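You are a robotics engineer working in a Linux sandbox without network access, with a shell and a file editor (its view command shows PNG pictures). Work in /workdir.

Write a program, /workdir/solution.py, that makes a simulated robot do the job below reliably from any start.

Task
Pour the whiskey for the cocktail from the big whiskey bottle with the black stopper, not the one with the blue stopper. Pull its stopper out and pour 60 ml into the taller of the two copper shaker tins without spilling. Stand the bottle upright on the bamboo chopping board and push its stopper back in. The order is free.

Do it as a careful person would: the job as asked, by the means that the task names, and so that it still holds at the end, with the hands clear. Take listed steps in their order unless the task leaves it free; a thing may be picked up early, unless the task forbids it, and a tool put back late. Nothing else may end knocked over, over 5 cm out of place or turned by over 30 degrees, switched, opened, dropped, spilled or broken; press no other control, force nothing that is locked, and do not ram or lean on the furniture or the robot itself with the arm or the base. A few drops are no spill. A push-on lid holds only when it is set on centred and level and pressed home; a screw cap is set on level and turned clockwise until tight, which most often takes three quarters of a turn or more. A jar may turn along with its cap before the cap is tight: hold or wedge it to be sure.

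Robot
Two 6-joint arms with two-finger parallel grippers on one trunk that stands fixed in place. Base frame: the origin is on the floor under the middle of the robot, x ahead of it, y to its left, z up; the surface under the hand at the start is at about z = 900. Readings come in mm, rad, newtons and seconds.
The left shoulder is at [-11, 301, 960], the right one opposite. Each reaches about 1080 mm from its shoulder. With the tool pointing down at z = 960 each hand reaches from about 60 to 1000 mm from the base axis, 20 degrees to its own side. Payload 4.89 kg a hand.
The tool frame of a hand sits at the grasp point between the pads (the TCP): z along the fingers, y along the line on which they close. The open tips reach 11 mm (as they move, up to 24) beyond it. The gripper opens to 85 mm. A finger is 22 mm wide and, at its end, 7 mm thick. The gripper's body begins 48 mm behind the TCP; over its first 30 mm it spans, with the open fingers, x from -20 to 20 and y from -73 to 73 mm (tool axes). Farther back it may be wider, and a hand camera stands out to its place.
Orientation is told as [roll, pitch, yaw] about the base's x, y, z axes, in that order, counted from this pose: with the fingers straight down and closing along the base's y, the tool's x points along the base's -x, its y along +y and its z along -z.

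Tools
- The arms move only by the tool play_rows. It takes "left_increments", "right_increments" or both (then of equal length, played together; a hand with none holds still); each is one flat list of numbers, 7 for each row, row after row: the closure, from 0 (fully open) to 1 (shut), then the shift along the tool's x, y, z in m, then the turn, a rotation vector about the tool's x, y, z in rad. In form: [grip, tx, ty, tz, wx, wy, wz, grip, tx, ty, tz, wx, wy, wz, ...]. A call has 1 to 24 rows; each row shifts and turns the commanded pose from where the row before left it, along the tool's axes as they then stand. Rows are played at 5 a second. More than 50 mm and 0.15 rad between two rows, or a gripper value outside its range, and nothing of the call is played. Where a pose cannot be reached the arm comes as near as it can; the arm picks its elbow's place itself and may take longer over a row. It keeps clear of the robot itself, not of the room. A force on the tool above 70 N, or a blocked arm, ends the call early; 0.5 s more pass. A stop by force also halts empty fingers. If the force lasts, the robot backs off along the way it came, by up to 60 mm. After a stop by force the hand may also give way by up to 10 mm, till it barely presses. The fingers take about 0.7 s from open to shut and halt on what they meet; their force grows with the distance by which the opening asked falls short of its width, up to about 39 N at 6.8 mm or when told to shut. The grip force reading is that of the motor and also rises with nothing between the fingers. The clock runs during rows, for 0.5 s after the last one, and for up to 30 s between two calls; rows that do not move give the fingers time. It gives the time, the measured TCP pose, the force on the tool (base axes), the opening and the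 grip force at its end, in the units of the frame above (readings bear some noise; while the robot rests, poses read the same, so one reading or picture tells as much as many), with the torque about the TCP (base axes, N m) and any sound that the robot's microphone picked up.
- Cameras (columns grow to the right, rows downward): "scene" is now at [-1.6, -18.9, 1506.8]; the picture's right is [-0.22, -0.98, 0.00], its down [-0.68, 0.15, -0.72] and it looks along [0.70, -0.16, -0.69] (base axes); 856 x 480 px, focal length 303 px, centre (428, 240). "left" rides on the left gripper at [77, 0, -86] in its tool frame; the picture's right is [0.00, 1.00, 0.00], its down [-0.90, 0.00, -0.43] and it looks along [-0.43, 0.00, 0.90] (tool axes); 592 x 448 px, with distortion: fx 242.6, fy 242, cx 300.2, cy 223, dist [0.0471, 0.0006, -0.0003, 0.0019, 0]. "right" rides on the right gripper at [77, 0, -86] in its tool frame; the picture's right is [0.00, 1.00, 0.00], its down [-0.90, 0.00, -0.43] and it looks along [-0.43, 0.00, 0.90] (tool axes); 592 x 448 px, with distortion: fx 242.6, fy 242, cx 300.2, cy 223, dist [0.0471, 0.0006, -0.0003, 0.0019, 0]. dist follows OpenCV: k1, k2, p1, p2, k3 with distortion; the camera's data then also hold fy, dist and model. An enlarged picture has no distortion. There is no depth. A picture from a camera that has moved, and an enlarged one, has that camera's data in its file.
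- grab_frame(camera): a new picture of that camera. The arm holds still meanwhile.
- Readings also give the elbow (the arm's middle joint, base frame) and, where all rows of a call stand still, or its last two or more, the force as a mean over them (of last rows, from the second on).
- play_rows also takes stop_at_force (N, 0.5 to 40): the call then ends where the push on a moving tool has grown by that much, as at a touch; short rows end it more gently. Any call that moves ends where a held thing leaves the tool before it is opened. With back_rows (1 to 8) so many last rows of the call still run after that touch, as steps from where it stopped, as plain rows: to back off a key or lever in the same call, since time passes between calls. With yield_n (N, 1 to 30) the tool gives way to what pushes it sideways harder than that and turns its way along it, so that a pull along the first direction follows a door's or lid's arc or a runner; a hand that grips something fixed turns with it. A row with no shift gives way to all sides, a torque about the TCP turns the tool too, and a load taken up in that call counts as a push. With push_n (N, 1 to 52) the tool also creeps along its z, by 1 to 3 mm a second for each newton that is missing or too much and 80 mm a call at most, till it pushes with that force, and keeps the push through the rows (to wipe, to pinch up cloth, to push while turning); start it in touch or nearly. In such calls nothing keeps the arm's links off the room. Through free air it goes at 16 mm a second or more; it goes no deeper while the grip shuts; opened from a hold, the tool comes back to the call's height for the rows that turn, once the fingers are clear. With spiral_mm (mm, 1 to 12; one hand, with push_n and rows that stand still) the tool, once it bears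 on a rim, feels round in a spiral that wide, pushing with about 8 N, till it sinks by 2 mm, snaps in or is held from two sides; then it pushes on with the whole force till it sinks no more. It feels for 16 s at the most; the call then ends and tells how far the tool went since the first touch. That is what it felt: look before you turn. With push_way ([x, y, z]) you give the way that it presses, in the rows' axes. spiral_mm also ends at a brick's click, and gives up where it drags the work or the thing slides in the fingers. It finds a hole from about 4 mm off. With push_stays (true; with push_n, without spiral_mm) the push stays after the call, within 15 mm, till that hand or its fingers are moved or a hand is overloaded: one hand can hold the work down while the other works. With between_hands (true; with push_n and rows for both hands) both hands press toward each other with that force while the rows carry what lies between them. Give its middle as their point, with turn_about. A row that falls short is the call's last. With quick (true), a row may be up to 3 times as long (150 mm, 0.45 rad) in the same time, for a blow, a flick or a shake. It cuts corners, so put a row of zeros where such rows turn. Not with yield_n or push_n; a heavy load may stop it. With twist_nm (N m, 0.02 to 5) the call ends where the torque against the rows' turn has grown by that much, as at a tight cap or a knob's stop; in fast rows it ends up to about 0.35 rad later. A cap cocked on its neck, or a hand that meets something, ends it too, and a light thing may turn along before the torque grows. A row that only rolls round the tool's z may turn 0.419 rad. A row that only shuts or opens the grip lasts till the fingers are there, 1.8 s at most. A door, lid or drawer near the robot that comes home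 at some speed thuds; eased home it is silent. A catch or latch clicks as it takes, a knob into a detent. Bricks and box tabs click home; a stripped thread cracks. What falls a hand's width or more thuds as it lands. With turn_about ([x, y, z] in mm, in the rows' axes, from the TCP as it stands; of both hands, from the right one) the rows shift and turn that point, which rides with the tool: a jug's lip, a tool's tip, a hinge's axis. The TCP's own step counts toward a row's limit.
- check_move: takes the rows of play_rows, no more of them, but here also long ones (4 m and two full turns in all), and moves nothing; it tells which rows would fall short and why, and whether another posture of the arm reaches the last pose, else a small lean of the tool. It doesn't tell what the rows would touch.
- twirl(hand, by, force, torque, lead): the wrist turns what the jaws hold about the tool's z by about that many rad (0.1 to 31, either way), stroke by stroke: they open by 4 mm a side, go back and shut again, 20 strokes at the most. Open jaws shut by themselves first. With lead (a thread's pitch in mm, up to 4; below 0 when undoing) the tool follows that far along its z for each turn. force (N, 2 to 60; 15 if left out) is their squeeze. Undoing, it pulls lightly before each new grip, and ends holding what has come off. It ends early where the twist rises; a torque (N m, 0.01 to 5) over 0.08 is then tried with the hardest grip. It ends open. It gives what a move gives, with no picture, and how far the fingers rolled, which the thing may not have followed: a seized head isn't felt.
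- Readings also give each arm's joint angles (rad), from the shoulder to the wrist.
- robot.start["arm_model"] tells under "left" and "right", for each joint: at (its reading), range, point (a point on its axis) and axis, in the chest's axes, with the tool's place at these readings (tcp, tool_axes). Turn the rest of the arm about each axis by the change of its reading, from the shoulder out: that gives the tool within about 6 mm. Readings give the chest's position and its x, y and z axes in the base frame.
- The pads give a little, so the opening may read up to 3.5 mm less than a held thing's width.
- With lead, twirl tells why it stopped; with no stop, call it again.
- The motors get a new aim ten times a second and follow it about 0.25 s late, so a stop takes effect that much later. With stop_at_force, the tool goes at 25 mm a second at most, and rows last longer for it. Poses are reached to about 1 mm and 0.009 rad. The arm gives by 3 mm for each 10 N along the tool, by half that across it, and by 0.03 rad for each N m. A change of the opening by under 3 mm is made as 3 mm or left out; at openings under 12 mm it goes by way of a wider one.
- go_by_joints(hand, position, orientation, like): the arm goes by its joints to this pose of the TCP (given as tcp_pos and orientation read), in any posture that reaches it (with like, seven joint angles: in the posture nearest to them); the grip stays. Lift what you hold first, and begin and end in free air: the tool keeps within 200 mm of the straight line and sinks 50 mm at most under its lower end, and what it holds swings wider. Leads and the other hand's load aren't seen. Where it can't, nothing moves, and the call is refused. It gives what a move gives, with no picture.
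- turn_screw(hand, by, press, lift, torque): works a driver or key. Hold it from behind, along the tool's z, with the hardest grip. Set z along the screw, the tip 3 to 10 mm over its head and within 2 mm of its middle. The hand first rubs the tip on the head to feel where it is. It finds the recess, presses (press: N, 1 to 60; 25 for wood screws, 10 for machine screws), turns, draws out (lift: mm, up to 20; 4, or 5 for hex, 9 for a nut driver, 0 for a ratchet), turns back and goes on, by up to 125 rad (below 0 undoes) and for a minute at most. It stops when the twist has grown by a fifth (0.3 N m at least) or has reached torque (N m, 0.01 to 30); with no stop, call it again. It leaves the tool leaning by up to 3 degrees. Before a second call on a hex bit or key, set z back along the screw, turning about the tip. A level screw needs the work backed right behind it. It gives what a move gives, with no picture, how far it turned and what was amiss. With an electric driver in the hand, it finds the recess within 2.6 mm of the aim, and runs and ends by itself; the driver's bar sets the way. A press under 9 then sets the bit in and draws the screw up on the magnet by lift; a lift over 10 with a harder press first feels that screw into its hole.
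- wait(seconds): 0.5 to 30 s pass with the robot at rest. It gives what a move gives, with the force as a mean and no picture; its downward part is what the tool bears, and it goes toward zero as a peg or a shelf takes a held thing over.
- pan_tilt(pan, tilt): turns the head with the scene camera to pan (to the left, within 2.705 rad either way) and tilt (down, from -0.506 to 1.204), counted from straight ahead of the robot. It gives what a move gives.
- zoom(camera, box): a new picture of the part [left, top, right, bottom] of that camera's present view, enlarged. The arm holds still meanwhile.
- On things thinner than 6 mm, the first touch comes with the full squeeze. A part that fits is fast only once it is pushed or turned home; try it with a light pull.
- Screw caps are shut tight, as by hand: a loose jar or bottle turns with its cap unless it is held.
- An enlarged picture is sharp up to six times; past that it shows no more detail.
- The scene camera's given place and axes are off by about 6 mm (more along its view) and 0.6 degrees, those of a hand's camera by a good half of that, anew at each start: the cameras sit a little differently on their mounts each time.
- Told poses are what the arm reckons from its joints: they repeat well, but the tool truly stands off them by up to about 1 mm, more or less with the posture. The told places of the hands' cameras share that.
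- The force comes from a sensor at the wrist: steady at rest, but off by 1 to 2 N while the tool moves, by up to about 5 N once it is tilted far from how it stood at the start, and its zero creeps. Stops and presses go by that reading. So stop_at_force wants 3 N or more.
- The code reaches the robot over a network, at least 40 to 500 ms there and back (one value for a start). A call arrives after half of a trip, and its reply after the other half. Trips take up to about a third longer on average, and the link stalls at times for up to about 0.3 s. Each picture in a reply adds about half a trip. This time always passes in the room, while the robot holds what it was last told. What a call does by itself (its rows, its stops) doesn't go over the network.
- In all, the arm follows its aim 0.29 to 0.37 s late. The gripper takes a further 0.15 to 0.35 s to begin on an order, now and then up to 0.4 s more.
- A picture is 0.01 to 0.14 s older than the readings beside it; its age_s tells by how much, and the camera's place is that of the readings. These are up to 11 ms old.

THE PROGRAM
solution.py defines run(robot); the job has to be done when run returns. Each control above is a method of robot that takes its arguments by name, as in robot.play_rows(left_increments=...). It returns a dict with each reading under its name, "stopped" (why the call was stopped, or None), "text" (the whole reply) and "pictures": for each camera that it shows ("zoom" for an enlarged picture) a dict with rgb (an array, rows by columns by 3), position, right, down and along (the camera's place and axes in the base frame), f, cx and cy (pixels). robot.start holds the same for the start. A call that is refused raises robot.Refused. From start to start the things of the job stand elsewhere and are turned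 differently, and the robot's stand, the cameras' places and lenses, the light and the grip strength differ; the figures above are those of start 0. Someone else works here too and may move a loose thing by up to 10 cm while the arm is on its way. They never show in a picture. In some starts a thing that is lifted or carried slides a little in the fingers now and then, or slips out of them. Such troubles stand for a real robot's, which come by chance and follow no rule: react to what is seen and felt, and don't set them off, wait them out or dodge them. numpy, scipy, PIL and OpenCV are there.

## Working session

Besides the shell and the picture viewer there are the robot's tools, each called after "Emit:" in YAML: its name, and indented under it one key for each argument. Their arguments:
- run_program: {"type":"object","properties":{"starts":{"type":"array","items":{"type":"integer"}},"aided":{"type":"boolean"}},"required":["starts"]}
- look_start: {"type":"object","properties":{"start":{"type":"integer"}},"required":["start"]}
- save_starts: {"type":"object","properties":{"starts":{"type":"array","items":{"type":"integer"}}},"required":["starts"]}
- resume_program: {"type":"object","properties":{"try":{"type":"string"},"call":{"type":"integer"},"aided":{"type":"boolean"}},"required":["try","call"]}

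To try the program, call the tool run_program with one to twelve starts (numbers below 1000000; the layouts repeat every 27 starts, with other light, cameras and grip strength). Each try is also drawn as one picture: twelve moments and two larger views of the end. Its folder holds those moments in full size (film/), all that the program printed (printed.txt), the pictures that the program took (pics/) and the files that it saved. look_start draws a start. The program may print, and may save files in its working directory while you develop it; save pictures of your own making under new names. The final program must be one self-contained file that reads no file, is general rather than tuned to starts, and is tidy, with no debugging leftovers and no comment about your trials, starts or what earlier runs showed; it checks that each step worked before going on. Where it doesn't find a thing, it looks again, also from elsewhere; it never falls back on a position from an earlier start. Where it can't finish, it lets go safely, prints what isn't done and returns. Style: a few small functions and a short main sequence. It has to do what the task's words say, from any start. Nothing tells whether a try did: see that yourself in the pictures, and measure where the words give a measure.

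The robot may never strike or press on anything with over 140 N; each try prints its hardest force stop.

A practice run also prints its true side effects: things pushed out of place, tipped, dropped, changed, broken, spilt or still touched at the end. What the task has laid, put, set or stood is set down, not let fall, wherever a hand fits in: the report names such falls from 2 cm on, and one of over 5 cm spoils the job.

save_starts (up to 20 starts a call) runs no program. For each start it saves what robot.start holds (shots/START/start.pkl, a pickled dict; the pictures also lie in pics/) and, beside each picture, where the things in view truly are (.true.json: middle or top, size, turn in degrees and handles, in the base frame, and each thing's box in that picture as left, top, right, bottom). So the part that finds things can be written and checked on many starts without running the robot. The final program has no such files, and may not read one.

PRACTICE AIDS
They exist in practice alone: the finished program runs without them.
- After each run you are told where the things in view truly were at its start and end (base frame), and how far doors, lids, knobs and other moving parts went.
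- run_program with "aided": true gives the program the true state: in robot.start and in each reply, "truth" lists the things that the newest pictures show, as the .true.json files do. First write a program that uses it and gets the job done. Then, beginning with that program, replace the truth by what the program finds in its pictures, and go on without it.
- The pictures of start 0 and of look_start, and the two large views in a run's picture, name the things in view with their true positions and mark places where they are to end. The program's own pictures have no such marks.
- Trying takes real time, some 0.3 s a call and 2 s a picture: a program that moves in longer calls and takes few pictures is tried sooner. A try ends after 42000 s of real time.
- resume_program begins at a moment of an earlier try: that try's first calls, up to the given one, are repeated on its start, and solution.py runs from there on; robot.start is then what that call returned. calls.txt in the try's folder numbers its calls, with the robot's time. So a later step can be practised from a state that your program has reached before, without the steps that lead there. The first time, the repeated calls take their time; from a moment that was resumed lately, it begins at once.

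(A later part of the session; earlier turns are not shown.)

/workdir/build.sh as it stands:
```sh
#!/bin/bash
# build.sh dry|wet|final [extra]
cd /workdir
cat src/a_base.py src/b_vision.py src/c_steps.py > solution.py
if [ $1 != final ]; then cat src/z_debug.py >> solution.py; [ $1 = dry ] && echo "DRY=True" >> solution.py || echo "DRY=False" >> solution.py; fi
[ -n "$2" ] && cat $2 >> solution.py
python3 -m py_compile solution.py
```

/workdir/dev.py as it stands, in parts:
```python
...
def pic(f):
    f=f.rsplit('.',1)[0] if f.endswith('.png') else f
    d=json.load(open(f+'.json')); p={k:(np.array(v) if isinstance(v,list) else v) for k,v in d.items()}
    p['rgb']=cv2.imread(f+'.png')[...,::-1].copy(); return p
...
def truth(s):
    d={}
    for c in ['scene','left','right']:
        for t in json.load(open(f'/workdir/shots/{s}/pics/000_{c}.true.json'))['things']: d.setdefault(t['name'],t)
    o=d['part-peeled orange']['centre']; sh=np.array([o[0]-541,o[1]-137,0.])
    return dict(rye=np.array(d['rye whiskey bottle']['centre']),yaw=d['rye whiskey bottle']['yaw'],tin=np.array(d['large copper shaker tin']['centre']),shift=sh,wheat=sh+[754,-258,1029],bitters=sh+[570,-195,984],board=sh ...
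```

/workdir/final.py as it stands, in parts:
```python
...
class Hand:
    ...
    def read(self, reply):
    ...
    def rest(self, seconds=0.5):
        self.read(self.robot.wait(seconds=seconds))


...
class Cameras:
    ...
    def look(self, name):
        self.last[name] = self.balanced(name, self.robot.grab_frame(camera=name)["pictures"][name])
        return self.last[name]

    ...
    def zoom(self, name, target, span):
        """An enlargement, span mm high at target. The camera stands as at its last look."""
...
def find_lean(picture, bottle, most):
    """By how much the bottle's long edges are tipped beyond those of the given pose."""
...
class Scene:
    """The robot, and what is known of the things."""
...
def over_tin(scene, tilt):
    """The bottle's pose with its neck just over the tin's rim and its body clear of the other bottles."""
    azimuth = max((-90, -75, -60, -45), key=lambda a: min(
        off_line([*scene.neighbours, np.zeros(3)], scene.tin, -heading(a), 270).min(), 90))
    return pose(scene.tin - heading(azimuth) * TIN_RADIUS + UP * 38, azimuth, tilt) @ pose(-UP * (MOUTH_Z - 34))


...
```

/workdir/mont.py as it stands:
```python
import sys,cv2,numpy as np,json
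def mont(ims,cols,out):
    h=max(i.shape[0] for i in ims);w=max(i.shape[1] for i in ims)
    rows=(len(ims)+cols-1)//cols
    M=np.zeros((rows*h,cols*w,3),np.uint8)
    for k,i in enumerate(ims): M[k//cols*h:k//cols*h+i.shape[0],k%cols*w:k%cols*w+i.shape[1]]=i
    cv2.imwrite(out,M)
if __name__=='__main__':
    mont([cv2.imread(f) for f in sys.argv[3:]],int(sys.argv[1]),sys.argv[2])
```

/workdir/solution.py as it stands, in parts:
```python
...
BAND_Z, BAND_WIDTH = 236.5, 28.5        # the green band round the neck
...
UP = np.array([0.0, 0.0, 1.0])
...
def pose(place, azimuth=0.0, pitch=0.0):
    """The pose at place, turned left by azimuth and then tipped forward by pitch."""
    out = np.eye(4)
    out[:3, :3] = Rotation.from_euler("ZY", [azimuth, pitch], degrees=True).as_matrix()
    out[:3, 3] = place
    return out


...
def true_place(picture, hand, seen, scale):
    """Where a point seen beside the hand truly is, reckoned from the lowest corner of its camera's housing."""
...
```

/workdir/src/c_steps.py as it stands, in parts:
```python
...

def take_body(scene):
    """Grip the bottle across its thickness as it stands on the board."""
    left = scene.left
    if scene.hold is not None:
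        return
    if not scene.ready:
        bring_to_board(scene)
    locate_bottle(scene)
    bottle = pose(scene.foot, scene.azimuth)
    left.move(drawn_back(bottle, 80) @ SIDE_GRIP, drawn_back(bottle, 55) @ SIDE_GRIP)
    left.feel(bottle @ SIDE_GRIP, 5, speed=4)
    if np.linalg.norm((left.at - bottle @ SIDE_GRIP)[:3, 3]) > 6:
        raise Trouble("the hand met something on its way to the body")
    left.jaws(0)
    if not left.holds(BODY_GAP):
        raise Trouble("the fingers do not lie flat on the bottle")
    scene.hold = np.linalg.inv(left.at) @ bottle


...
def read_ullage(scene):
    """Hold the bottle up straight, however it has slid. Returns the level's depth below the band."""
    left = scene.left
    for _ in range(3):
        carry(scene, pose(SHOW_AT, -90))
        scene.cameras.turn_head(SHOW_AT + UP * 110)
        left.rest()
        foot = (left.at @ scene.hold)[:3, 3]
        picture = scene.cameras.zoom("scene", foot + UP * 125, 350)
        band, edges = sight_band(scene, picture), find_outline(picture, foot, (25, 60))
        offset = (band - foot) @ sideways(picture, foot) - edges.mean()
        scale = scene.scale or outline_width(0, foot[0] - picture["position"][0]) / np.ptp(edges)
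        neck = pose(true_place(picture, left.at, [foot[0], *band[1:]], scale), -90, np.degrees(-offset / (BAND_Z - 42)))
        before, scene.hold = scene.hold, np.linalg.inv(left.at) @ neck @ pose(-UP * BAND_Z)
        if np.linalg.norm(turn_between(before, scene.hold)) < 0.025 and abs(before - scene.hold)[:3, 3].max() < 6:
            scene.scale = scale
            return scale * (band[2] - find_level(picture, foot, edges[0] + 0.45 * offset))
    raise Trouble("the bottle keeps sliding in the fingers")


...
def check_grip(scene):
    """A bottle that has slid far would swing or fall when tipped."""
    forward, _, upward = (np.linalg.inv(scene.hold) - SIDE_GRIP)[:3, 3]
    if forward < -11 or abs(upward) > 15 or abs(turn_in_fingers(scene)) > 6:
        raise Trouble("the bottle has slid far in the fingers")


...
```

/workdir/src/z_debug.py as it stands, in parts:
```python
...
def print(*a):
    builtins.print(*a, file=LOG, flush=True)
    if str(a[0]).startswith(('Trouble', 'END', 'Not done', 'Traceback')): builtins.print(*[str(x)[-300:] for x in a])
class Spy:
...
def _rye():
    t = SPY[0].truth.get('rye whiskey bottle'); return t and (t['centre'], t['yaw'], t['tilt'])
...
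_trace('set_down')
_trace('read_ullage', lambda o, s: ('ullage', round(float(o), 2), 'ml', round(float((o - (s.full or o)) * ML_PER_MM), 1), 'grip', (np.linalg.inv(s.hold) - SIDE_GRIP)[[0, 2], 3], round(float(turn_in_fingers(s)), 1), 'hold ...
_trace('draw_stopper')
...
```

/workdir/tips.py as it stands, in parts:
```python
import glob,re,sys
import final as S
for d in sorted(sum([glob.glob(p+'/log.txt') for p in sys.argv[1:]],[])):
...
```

View /tmp/lv.png

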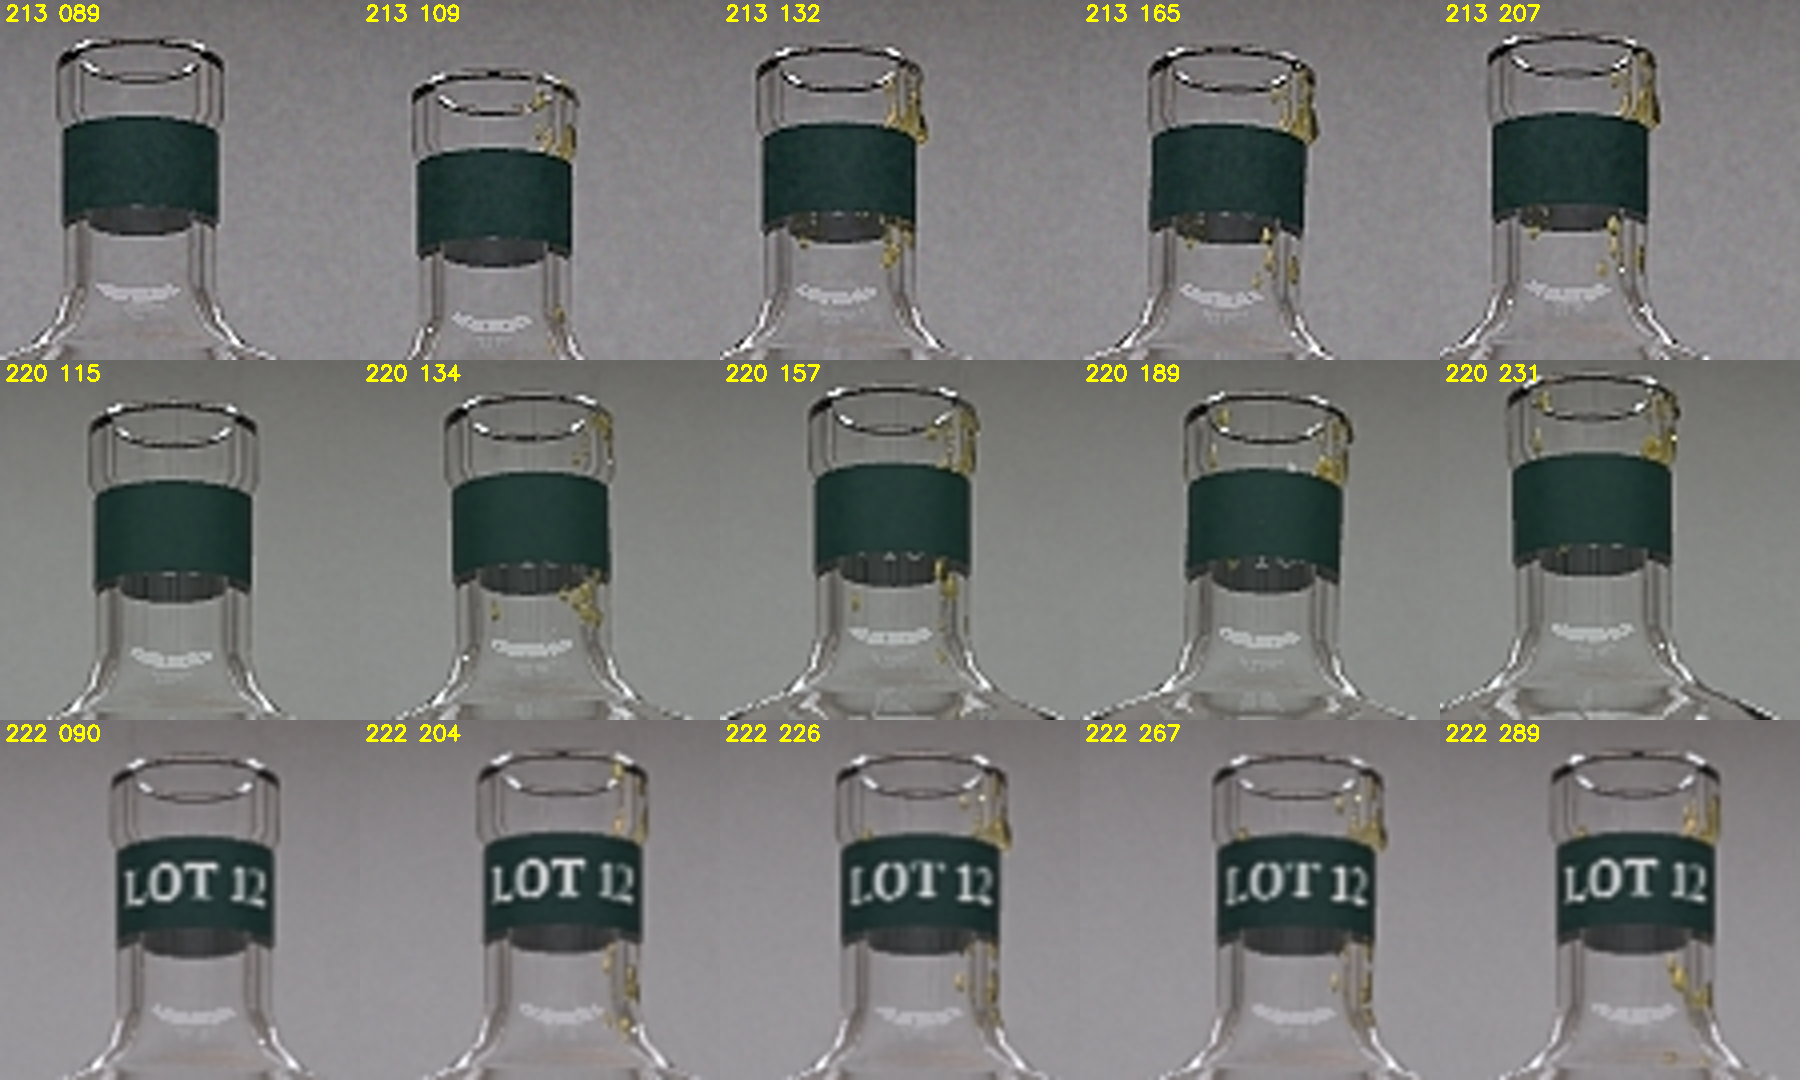

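```bash
cd /workdir; python3 - <<'E'
from dev import *
for d,ns in (('213',['089','109','132','165','207']),('220',['115','134','157','189','231']),('222',['090','204','226','267','289'])):
    for n in ns:
        p=pic(f'runs/044_start{d}/pics/{n}_zoom'); print(d,n,p['rgb'].shape,p['f'],p['cx'],p['cy'],p['position'],p['along'],[k for k in p if k not in('rgb','f','cx','cy','position','along','right','down')])
    print(open(f'runs/044_start{d}/pics/000_scene.json').read())
E
python3 - <<'E'
import cv2,numpy as np
import sys; sys.path.insert(0,'/workdir')
from mont import mont
ims=[]
for d,ns in (('213',['089','109','132','165','207']),):
    for n in ns:
        i=cv2.imread(f'/workdir/runs/044_start{d}/pics/{n}_zoom.png')[30:440,330:520]
        i=cv2.resize(i,None,fx=2,fy=2,interpolation=cv2.INTER_CUBIC); cv2.putText(i,d+' '+n,(5,20),0,.7,(0,255,255),2); ims.append(i)
mont(ims,5,'/tmp/lv.png')
E
```

```text
213 089 (480, 856, 3) 591.4 431.6 219.5 [  10.1    0.1 1580. ] [ 1.  0. -0.] ['age_s']
213 109 (480, 856, 3) 589.5 430.7 220.4 [  10.1   -0.  1579.9] [ 1.  0. -0.] ['age_s']
213 132 (480, 856, 3) 588.9 428.0 220.5 [  10.    -0.  1580.1] [1. 0. 0.] ['age_s']
213 165 (480, 856, 3) 589.5 428.9 220.4 [  10.1   -0.  1579.9] [ 1. -0. -0.] ['age_s']
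213 207 (480, 856, 3) 588.9 426.2 216.9 [  10.    -0.1 1580.1] [ 1. -0.  0.] ['age_s']
{"position": [4.1, 8.8, 1514.8], "right": [0.0969, -0.9953, 0.0], "down": [-0.6203, -0.0604, -0.782], "along": [0.7783, 0.0758, -0.6233], "f": 331.6, "cx": 428.0, "cy": 240.0, "age_s": 0.018}
220 115 (480, 856, 3) 592.8 429.0 218.4 [  10.1    0.1 1580.1] [1. 0. 0.] ['age_s']
220 134 (480, 856, 3) 588.9 428.0 219.5 [  10.1    0.  1580.1] [1. 0. 0.] ['age_s']
220 157 (480, 856, 3) 590.2 430.9 219.4 [  10.1   -0.1 1580.1] [ 1. -0.  0.] ['age_s']
220 189 (480, 856, 3) 588.9 430.0 221.4 [  10.1   -0.1 1579.9] [ 1. -0. -0.] ['age_s']
220 231 (480, 856, 3) 590.2 429.0 219.4 [  10.1   -0.1 1579.9] [ 1. -0. -0.] ['age_s']
{"position": [-3.6, 4.2, 1500.2], "right": [0.0512, -0.9987, 0.0], "down": [-0.7446, -0.0381, -0.6665], "along": [0.6656, 0.0341, -0.7455], "f": 301.3, "cx": 428.0, "cy": 240.0, "age_s": 0.024}
222 090 (480, 856, 3) 588.9 428.0 218.4 [  10.1    0.1 1580.1] [1. 0. 0.] ['age_s']
222 204 (480, 856, 3) 588.6 428.9 218.4 [  10.1   -0.  1580.1] [ 1. -0.  0.] ['age_s']
222 226 (480, 856, 3) 588.9 426.1 218.4 [  10.1    0.1 1580.1] [1. 0. 0.] ['age_s']
222 267 (480, 856, 3) 593.5 425.2 218.2 [  10.1    0.1 1580. ] [ 1.  0. -0.] ['age_s']
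222 289 (480, 856, 3) 586.6 427.1 221.2 [  10.1   -0.  1580. ] [ 1.  0. -0.] ['age_s']
{"position": [-0.1, 8.2, 1506.4], "right": [0.0954, -0.9954, 0.0], "down": [-0.692, -0.0663, -0.7188], "along": [0.7155, 0.0686, -0.6952], "f": 312.8, "cx": 428.0, "cy": 240.0, "age_s": 0.051}
```

View /tmp/lv.png

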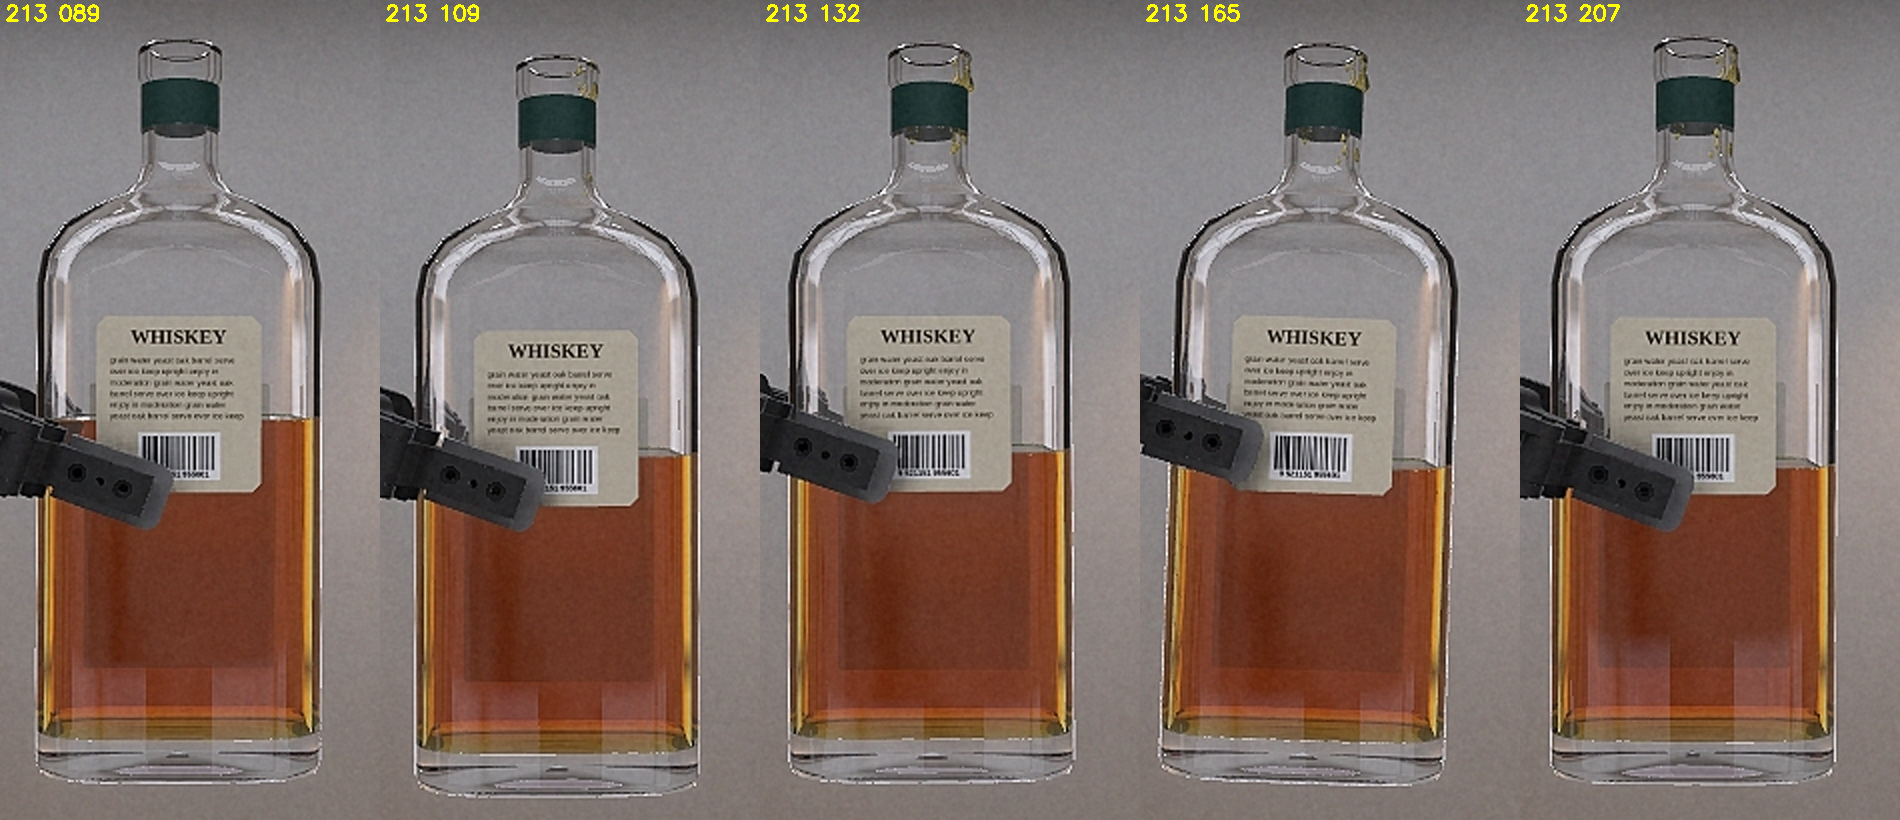

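```bash
cd /workdir; cat > x_probe.py <<'E'
from PIL import Image
def run(robot):
    SPY.append(Spy(robot)); r = SPY[0]
    r.start = dict(robot.start, pictures={n: {'rgb': np.array(Image.open(f'/workdir/runs/044_start213/pics/000_{n}.png').convert('RGB'))} for n in ('scene', 'left', 'right')})
    s = Scene(r); s.left.closure = s.right.closure = 1.0
    s.neighbours = [np.array([620,-95,900.]), np.array([804,-158,900.])]; s.tin = np.array([456,-153,1076.])
    print('END at', s.left.at[:3,3], 'pitch', np.degrees(np.arctan2(-s.left.at[2,0], -s.left.at[1,0])), s.left.gap, s.left.force, robot.start['left_moment'], robot.start['left_grip_force'])
    for k in range(3):
        s.cameras.look('scene')
        t = r.truth.get('rye whiskey bottle'); print('END', r.r['time'], t)
        b = over_tin(s, 68); mid = (b @ [0,0,125,1])[:3]
        print('END lean', find_lean(s.cameras.zoom('scene', mid, 230), b, 9), 'believed mid', (b @ [0,0,129,1])[:3], r.r['left_moment'])
        s.left.rest(3)
E
./build.sh wet x_probe.py
```

```text
(no output)
```

Emit:
resume_program:
  try: "runs/044_start213"
  call: 123
  aided: true

```text
start 213: the program ran to its end; ended at 231 s after 9 calls; force stops 0; side effects: whiskey rye tipped; whiskey rye is still touched; whiskey rye/cap is still touched; picture: runs/045_start213/film.png
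truly, at the start (base frame, mm): rye whiskey bottle middle [821.0, 12.0, 1029.0], turned 77.0 degrees; large copper shaker tin middle [456.0, -153.0, 988.0], turned 88.0 degrees; chopping board top [578.0, 193.0, 918.0], turned 88.0 degrees; bitters cap middle [620.0, -95.0, 1062.0], turned 112.0 degrees; part-peeled orange middle [591.0, 238.0, 955.0], turned 90.0 degrees; half-lifted orange peel middle [618.0, 213.0, 968.0], turned 90.0 degrees; torn orange end middle [532.0, -17.0, 917.0], turned 90.0 degrees; bamboo chopping board middle [578.0, 193.0, 909.0], turned 88.0 degrees
truly, at the end (base frame, mm): rye whiskey bottle middle [454.0, -15.0, 1073.0], turned 88.0 degrees; large copper shaker tin middle [456.0, -153.0, 988.0], turned 88.0 degrees; chopping board top [578.0, 193.0, 918.0], turned 88.0 degrees; cork stopper middle [514.0, -343.0, 1307.0], turned -179.0 degrees; bitters cap middle [620.0, -95.0, 1062.0], turned 112.0 degrees; torn orange end middle [532.0, -17.0, 917.0], turned 90.0 degrees; bitters bottle middle [620.0, -95.0, 984.0], turned 112.0 degrees; bamboo chopping board middle [578.0, 193.0, 909.0], turned 88.0 degrees; half-lifted orange peel middle [618.0, 213.0, 968.0], turned 90.0 degrees; part-peeled orange middle [591.0, 237.0, 955.0], turned 90.0 degrees; orange peel middle [651.0, 202.0, 923.0]; cork stopper middle [804.0, -158.0, 1158.0], turned 142.0 degrees; gilt glass mug middle [637.0, -294.0, 946.0], turned 18.0 degrees; tall copper jigger middle [600.0, -465.0, 961.0], turned 90.0 degrees; gilt rocks glass middle [485.0, -400.0, 946.0], turned 110.0 degrees; wheat whiskey bottle middle [804.0, -158.0, 1029.0], turned 142.0 degrees
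END at [ 454.4    8.  1101. ] pitch 88.54740169525584 56.7 [  0.7  -0.4 -10.1] [-0.06, 0.08, -0.01] 46.8
END 214.6 {'name': 'rye whiskey bottle', 'centre': [454.0, -15.0, 1073.0], 'size': [101.0, 58.0, 258.0], 'yaw': 88.0, 'tilt': 69, 'foot_top_z': [979.0, 1166.0]}
END lean 0.09999999999999964 believed mid [ 456.   -19.4 1078.4] [-0.06, 0.08, -0.01]
END 220.2 {'name': 'rye whiskey bottle', 'centre': [454.0, -15.0, 1073.0], 'size': [101.0, 58.0, 258.0], 'yaw': 88.0, 'tilt': 69, 'foot_top_z': [979.0, 1166.0]}
END lean 0.09999999999999964 believed mid [ 456.   -19.4 1078.4] [-0.1, 0.08, 0.0]
END 225.4 {'name': 'rye whiskey bottle', 'centre': [454.0, -15.0, 1073.0], 'size': [101.0, 58.0, 258.0], 'yaw': 88.0, 'tilt': 69, 'foot_top_z': [979.0, 1166.0]}
END lean 0.09999999999999964 believed mid [ 456.   -19.4 1078.4] [-0.06, 0.07, 0.0]
```

```bash
cd /workdir; cat > x_probe.py <<'E'
from PIL import Image
def run(robot):
    np.set_printoptions(precision=4)
    SPY.append(Spy(robot)); r = SPY[0]
    r.start = dict(robot.start, pictures={n: {'rgb': np.array(Image.open(f'/workdir/runs/044_start213/pics/000_{n}.png').convert('RGB'))} for n in ('scene', 'left', 'right')})
    s = Scene(r); s.left.closure = s.right.closure = 1.0
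    print('END at', s.left.at[:3].tolist(), s.left.gap, s.left.force, robot.start['left_moment'])
    print('END at', s.left.at[:3,3], 'closing axis', s.left.at[:3,1])
    s.cameras.look('scene')
    t = r.truth.get('rye whiskey bottle'); print('END', r.r['time'], t)
E
./build.sh wet x_probe.py; grep -h read_ullage runs/043_start{59,76,96}/log.txt | cut -c1-250
```

```text
read_ullage #69-79 t=145.6 ('ullage', 98.19, 'ml', 0.0, 'grip', array([ 1. , 23.6]), -0.5, 'hold', array([18.6,  1.2,  7.3]), 'true', array([18.6,  0.1,  6. ]))
read_ullage #113-118 t=224.9 ('ullage', 98.02, 'ml', -0.8, 'grip', array([0. , 2.7]), 0.3, 'hold', array([12.6,  0.7, 27.1]), 'true', array([13.3,  0.1, 25.9]))
read_ullage #133-143 t=265.8 ('ullage', 107.19, 'ml', 42.3, 'grip', array([-4.7,  6.9]), -2.0, 'hold', array([17.4,  0.8, 25.5]), 'true', array([18. , -0.3, 24.2]))
read_ullage #153-163 t=300.4 ('ullage', 109.24, 'ml', 51.9, 'grip', array([-12.1,  19.3]), -2.8, 'hold', array([28.7,  0.1, 17.2]), 'true', array([28.5,  0.1, 16.3]))
read_ullage #197-202 t=378.5 ('ullage', 109.22, 'ml', 51.8, 'grip', array([0.1, 0.6]), 0.5, 'hold', array([11.8,  0.2, 29.1]), 'true', array([12.1, -0.2, 27.8]))
read_ullage #212-217 t=407.9 ('ullage', 111.26, 'ml', 61.4, 'grip', array([0.1, 0.5]), 0.4, 'hold', array([11.8, -0.1, 29.2]), 'true', array([12.8,  0.3, 27.2]))
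read_ullage #62-67 t=132.8 ('ullage', 95.64, 'ml', 0.0, 'grip', array([-0.4, -1.5]), 0.4, 'hold', array([11.6, -0.4, 31.2]), 'true', array([11.2, -0.4, 29.8]))
read_ullage #77-87 t=166.8 ('ullage', 103.72, 'ml', 38.0, 'grip', array([-11.1,   7.7]), -2.0, 'hold', array([23.7, -0.9, 27.1]), 'true', array([22.6,  0.1, 26.7]))
read_ullage #121-126 t=244.2 ('ullage', 103.99, 'ml', 39.2, 'grip', array([-0. ,  1.3]), 0.8, 'hold', array([12.4,  0.4, 28.3]), 'true', array([12.1, -0. , 27.8]))
read_ullage #136-141 t=273.0 ('ullage', 106.73, 'ml', 52.1, 'grip', array([-0.1,  1.3]), 0.9, 'hold', array([12.5,  0.3, 28.3]), 'true', array([12.1,  0.4, 27.5]))
read_ullage #151-156 t=301.4 ('ullage', 107.36, 'ml', 55.1, 'grip', array([-1.6,  4.7]), 0.7, 'hold', array([15. ,  0.2, 25.7]), 'true', array([14.8, -0.2, 25.2]))
read_ullage #176-186 t=345.2 ('ullage', 108.91, 'ml', 62.4, 'grip', array([-12.6,  13.8]), -4.4, 'hold', array([26.4,  0.5, 23.1]), 'true', array([25.7, -0.3, 22.3]))
read_ullage #62-67 t=142.0 ('ullage', 108.91, 'ml', 0.0, 'grip', array([-0.3,  2. ]), 0.8, 'hold', array([12.9, -0.7, 27.8]), 'true', array([12.3,  0.5, 27.1]))
read_ullage #77-82 t=172.8 ('ullage', 114.56, 'ml', 26.5, 'grip', array([-0.3,  2. ]), 0.9, 'hold', array([12.9, -1.7, 27.8]), 'true', array([12.1,  0.1, 27. ]))
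read_ullage #97-102 t=209.2 ('ullage', 120.74, 'ml', 55.6, 'grip', array([-5.1,  5.4]), -0.8, 'hold', array([17.8, -2.7, 26.7]), 'true', array([16.8,  0.4, 26.4]))
read_ullage #112-122 t=245.8 ('ullage', 121.37, 'ml', 58.5, 'grip', array([-11.7,   8.7]), -2.8, 'hold', array([24.3, -3.7, 26.7]), 'true', array([22.2,  0. , 27.6]))
```

Emit:
resume_program:
  try: "runs/044_start213"
  call: 110
  aided: true

```text
start 213: the program ran to its end; ended at 199 s after 1 calls; force stops 0; side effects: whiskey rye is still touched; whiskey rye/cap is still touched; picture: runs/046_start213/film.png
truly, at the start (base frame, mm): rye whiskey bottle middle [821.0, 12.0, 1029.0], turned 77.0 degrees; large copper shaker tin middle [456.0, -153.0, 988.0], turned 88.0 degrees; chopping board top [578.0, 193.0, 918.0], turned 88.0 degrees; bitters cap middle [620.0, -95.0, 1062.0], turned 112.0 degrees; part-peeled orange middle [591.0, 238.0, 955.0], turned 90.0 degrees; half-lifted orange peel middle [618.0, 213.0, 968.0], turned 90.0 degrees; torn orange end middle [532.0, -17.0, 917.0], turned 90.0 degrees; bamboo chopping board middle [578.0, 193.0, 909.0], turned 88.0 degrees
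truly, at the end (base frame, mm): rye whiskey bottle middle [441.0, 1.0, 1570.0], turned 89.0 degrees; large copper shaker tin middle [456.0, -153.0, 988.0], turned 88.0 degrees; chopping board top [578.0, 193.0, 918.0], turned 88.0 degrees; cork stopper middle [514.0, -343.0, 1307.0], turned -179.0 degrees; bitters cap middle [620.0, -95.0, 1062.0], turned 112.0 degrees; cork stopper middle [804.0, -158.0, 1158.0], turned 142.0 degrees; tall copper jigger middle [600.0, -465.0, 961.0], turned 90.0 degrees; gilt rocks glass middle [485.0, -400.0, 946.0], turned 110.0 degrees; small copper shaker tin middle [475.0, -515.0, 964.0], turned 90.0 degrees; gilt glass mug middle [637.0, -294.0, 946.0], turned 18.0 degrees; black muddler middle [590.0, -575.0, 1004.0], turned 90.0 degrees; bitters bottle middle [620.0, -95.0, 984.0], turned 112.0 degrees
END at [[-0.018337892846872036, 0.9996488741586185, 0.019127207829259533, 441.0], [-0.947522210061601, -0.011268541219506323, -0.3194912853565242, 32.2], [-0.3191635679803012, -0.023982251191064896, 0.9473961518297891, 1552.7]] 56.7 [ -1.4   -2.59 -11.58] [0.23, -0.14, 0.3]
END at [ 441.    32.2 1552.7] closing axis [ 0.9996 -0.0113 -0.024 ]
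END 198.8 {'name': 'rye whiskey bottle', 'centre': [441.0, 1.0, 1570.0], 'size': [101.0, 58.0, 258.0], 'yaw': 89.0, 'tilt': 1, 'foot_top_z': [1440.0, 1700.0]}
```

Emit:
resume_program:
  try: "runs/044_start213"
  call: 71
  aided: true

```text
start 213: the program ran to its end; ended at 136 s after 1 calls; force stops 0; side effects: whiskey rye is still touched; whiskey rye/cap is still touched; picture: runs/047_start213/film.png
truly, at the start (base frame, mm): rye whiskey bottle middle [821.0, 12.0, 1029.0], turned 77.0 degrees; large copper shaker tin middle [456.0, -153.0, 988.0], turned 88.0 degrees; chopping board top [578.0, 193.0, 918.0], turned 88.0 degrees; bitters cap middle [620.0, -95.0, 1062.0], turned 112.0 degrees; part-peeled orange middle [591.0, 238.0, 955.0], turned 90.0 degrees; half-lifted orange peel middle [618.0, 213.0, 968.0], turned 90.0 degrees; torn orange end middle [532.0, -17.0, 917.0], turned 90.0 degrees; bamboo chopping board middle [578.0, 193.0, 909.0], turned 88.0 degrees
truly, at the end (base frame, mm): rye whiskey bottle middle [441.0, 1.0, 1569.0], turned 90.0 degrees; large copper shaker tin middle [456.0, -153.0, 988.0], turned 88.0 degrees; chopping board top [578.0, 193.0, 918.0], turned 88.0 degrees; cork stopper middle [514.0, -343.0, 1307.0], turned -179.0 degrees; bitters cap middle [620.0, -95.0, 1062.0], turned 112.0 degrees; cork stopper middle [804.0, -158.0, 1158.0], turned 142.0 degrees; tall copper jigger middle [600.0, -465.0, 961.0], turned 90.0 degrees; gilt rocks glass middle [485.0, -400.0, 946.0], turned 110.0 degrees; small copper shaker tin middle [475.0, -515.0, 964.0], turned 90.0 degrees; gilt glass mug middle [637.0, -294.0, 946.0], turned 18.0 degrees; black muddler middle [590.0, -575.0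, 1004.0], turned 90.0 degrees; bitters bottle middle [620.0, -95.0, 984.0], turned 112.0 degrees
END at [[-0.006544701089115755, 0.9999489016688268, 0.0077046050490221524, 440.7], [-0.9411691317171343, -0.003556333981987958, -0.33791717623024736, 23.5], [-0.3378725090777136, -0.009462903355516639, 0.9411443146880369, 1543.4]] 56.7 [ -1.04  -1.71 -10.67] [0.34, -0.1, 0.24]
END at [ 440.7   23.5 1543.4] closing axis [ 0.9999 -0.0036 -0.0095]
END 135.1 {'name': 'rye whiskey bottle', 'centre': [441.0, 1.0, 1569.0], 'size': [101.0, 58.0, 258.0], 'yaw': 90.0, 'tilt': 0, 'foot_top_z': [1439.0, 1698.0]}
```

```bash
cd /workdir; cp -r src src_v2; python3 - <<'E'
import re
f='src/c_steps.py'; s=open(f).read()
s=s.replace('''def take_body(scene):
''','''def flat_hold(hand, bottle):
    """The bottle's pose in a hand whose pads lie flat on its body and so keep it in their middle plane."""
    hold = np.linalg.inv(hand.at) @ bottle
    return pose(hold[:3, 3] * [1, 0, 1], 0, np.degrees(np.arctan2(-hold[2, 0], hold[0, 0])))


def take_body(scene):
''')
s=s.replace('''    scene.hold = np.linalg.inv(left.at) @ bottle
''','''    scene.hold = flat_hold(left, bottle)
''')
s=s.replace('''        neck = pose(true_place(picture, left.at, [foot[0], *band[1:]], scale), -90, np.degrees(-offset / (BAND_Z - 42)))
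        before, scene.hold = scene.hold, np.linalg.inv(left.at) @ neck @ pose(-UP * BAND_Z)
''','''        neck, lean = true_place(picture, left.at, [foot[0], *band[1:]], scale), np.degrees(-offset / (BAND_Z - 42))
        before, scene.hold = scene.hold, flat_hold(left, pose(neck, -90, lean) @ pose(-UP * BAND_Z))
''')
s=s.replace("if forward < -11 or","if forward < -9 or")
open(f,'w').write(s)
f='src/z_debug.py'; s=open(f).read()
s=s.replace("'true', _rye() and (np.linalg.inv(s.left.at) @ [*_rye()[0], 1])[:3]))","'true', _rye() and (np.linalg.inv(s.left.at) @ [*_rye()[0], 1])[:3], 'axis', np.degrees(s.left.at[1:3, 1]).round(2).tolist()))")
open(f,'w').write(s)
E
diff -r src src_v2; ./build.sh wet; sed -i 's/import final as S/import solution as S/' tips.py; grep -n "LOG = " solution.py
```

```text
diff -r src/c_steps.py src_v2/c_steps.py
255,260d254
< def flat_hold(hand, bottle):
<     """The bottle's pose in a hand whose pads lie flat on its body and so keep it in their middle plane."""
<     hold = np.linalg.inv(hand.at) @ bottle
<     return pose(hold[:3, 3] * [1, 0, 1], 0, np.degrees(np.arctan2(-hold[2, 0], hold[0, 0])))
< 
< 
277c271
<     scene.hold = flat_hold(left, bottle)
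---
>     scene.hold = np.linalg.inv(left.at) @ bottle
418,419c412,413
<         neck, lean = true_place(picture, left.at, [foot[0], *band[1:]], scale), np.degrees(-offset / (BAND_Z - 42))
<         before, scene.hold = scene.hold, flat_hold(left, pose(neck, -90, lean) @ pose(-UP * BAND_Z))
---
>         neck = pose(true_place(picture, left.at, [foot[0], *band[1:]], scale), -90, np.degrees(-offset / (BAND_Z - 42)))
>         before, scene.hold = scene.hold, np.linalg.inv(left.at) @ neck @ pose(-UP * BAND_Z)
457c451
<     if forward < -9 or abs(upward) > 15 or abs(turn_in_fingers(scene)) > 6:
---
>     if forward < -11 or abs(upward) > 15 or abs(turn_in_fingers(scene)) > 6:
diff -r src/z_debug.py src_v2/z_debug.py
69c69
< _trace('read_ullage', lambda o, s: ('ullage', round(float(o), 2), 'ml', round(float((o - (s.full or o)) * ML_PER_MM), 1), 'grip', (np.linalg.inv(s.hold) - SIDE_GRIP)[[0, 2], 3], round(float(turn_in_fingers(s)), 1), 'hold', (s.hold @ [0, 0, 129, 1])[:3], 'true', _rye() and (np.linalg.inv(s.left.at) @ [*_rye()[0], 1])[:3], 'axis', np.degrees(s.left.at[1:3, 1]).round(2).tolist()))
---
> _trace('read_ullage', lambda o, s: ('ullage', round(float(o), 2), 'ml', round(float((o - (s.full or o)) * ML_PER_MM), 1), 'grip', (np.linalg.inv(s.hold) - SIDE_GRIP)[[0, 2], 3], round(float(turn_in_fingers(s)), 1), 'hold', (s.hold @ [0, 0, 129, 1])[:3], 'true', _rye() and (np.linalg.inv(s.left.at) @ [*_rye()[0], 1])[:3]))
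1056:LOG = open('log.txt', 'w')
```

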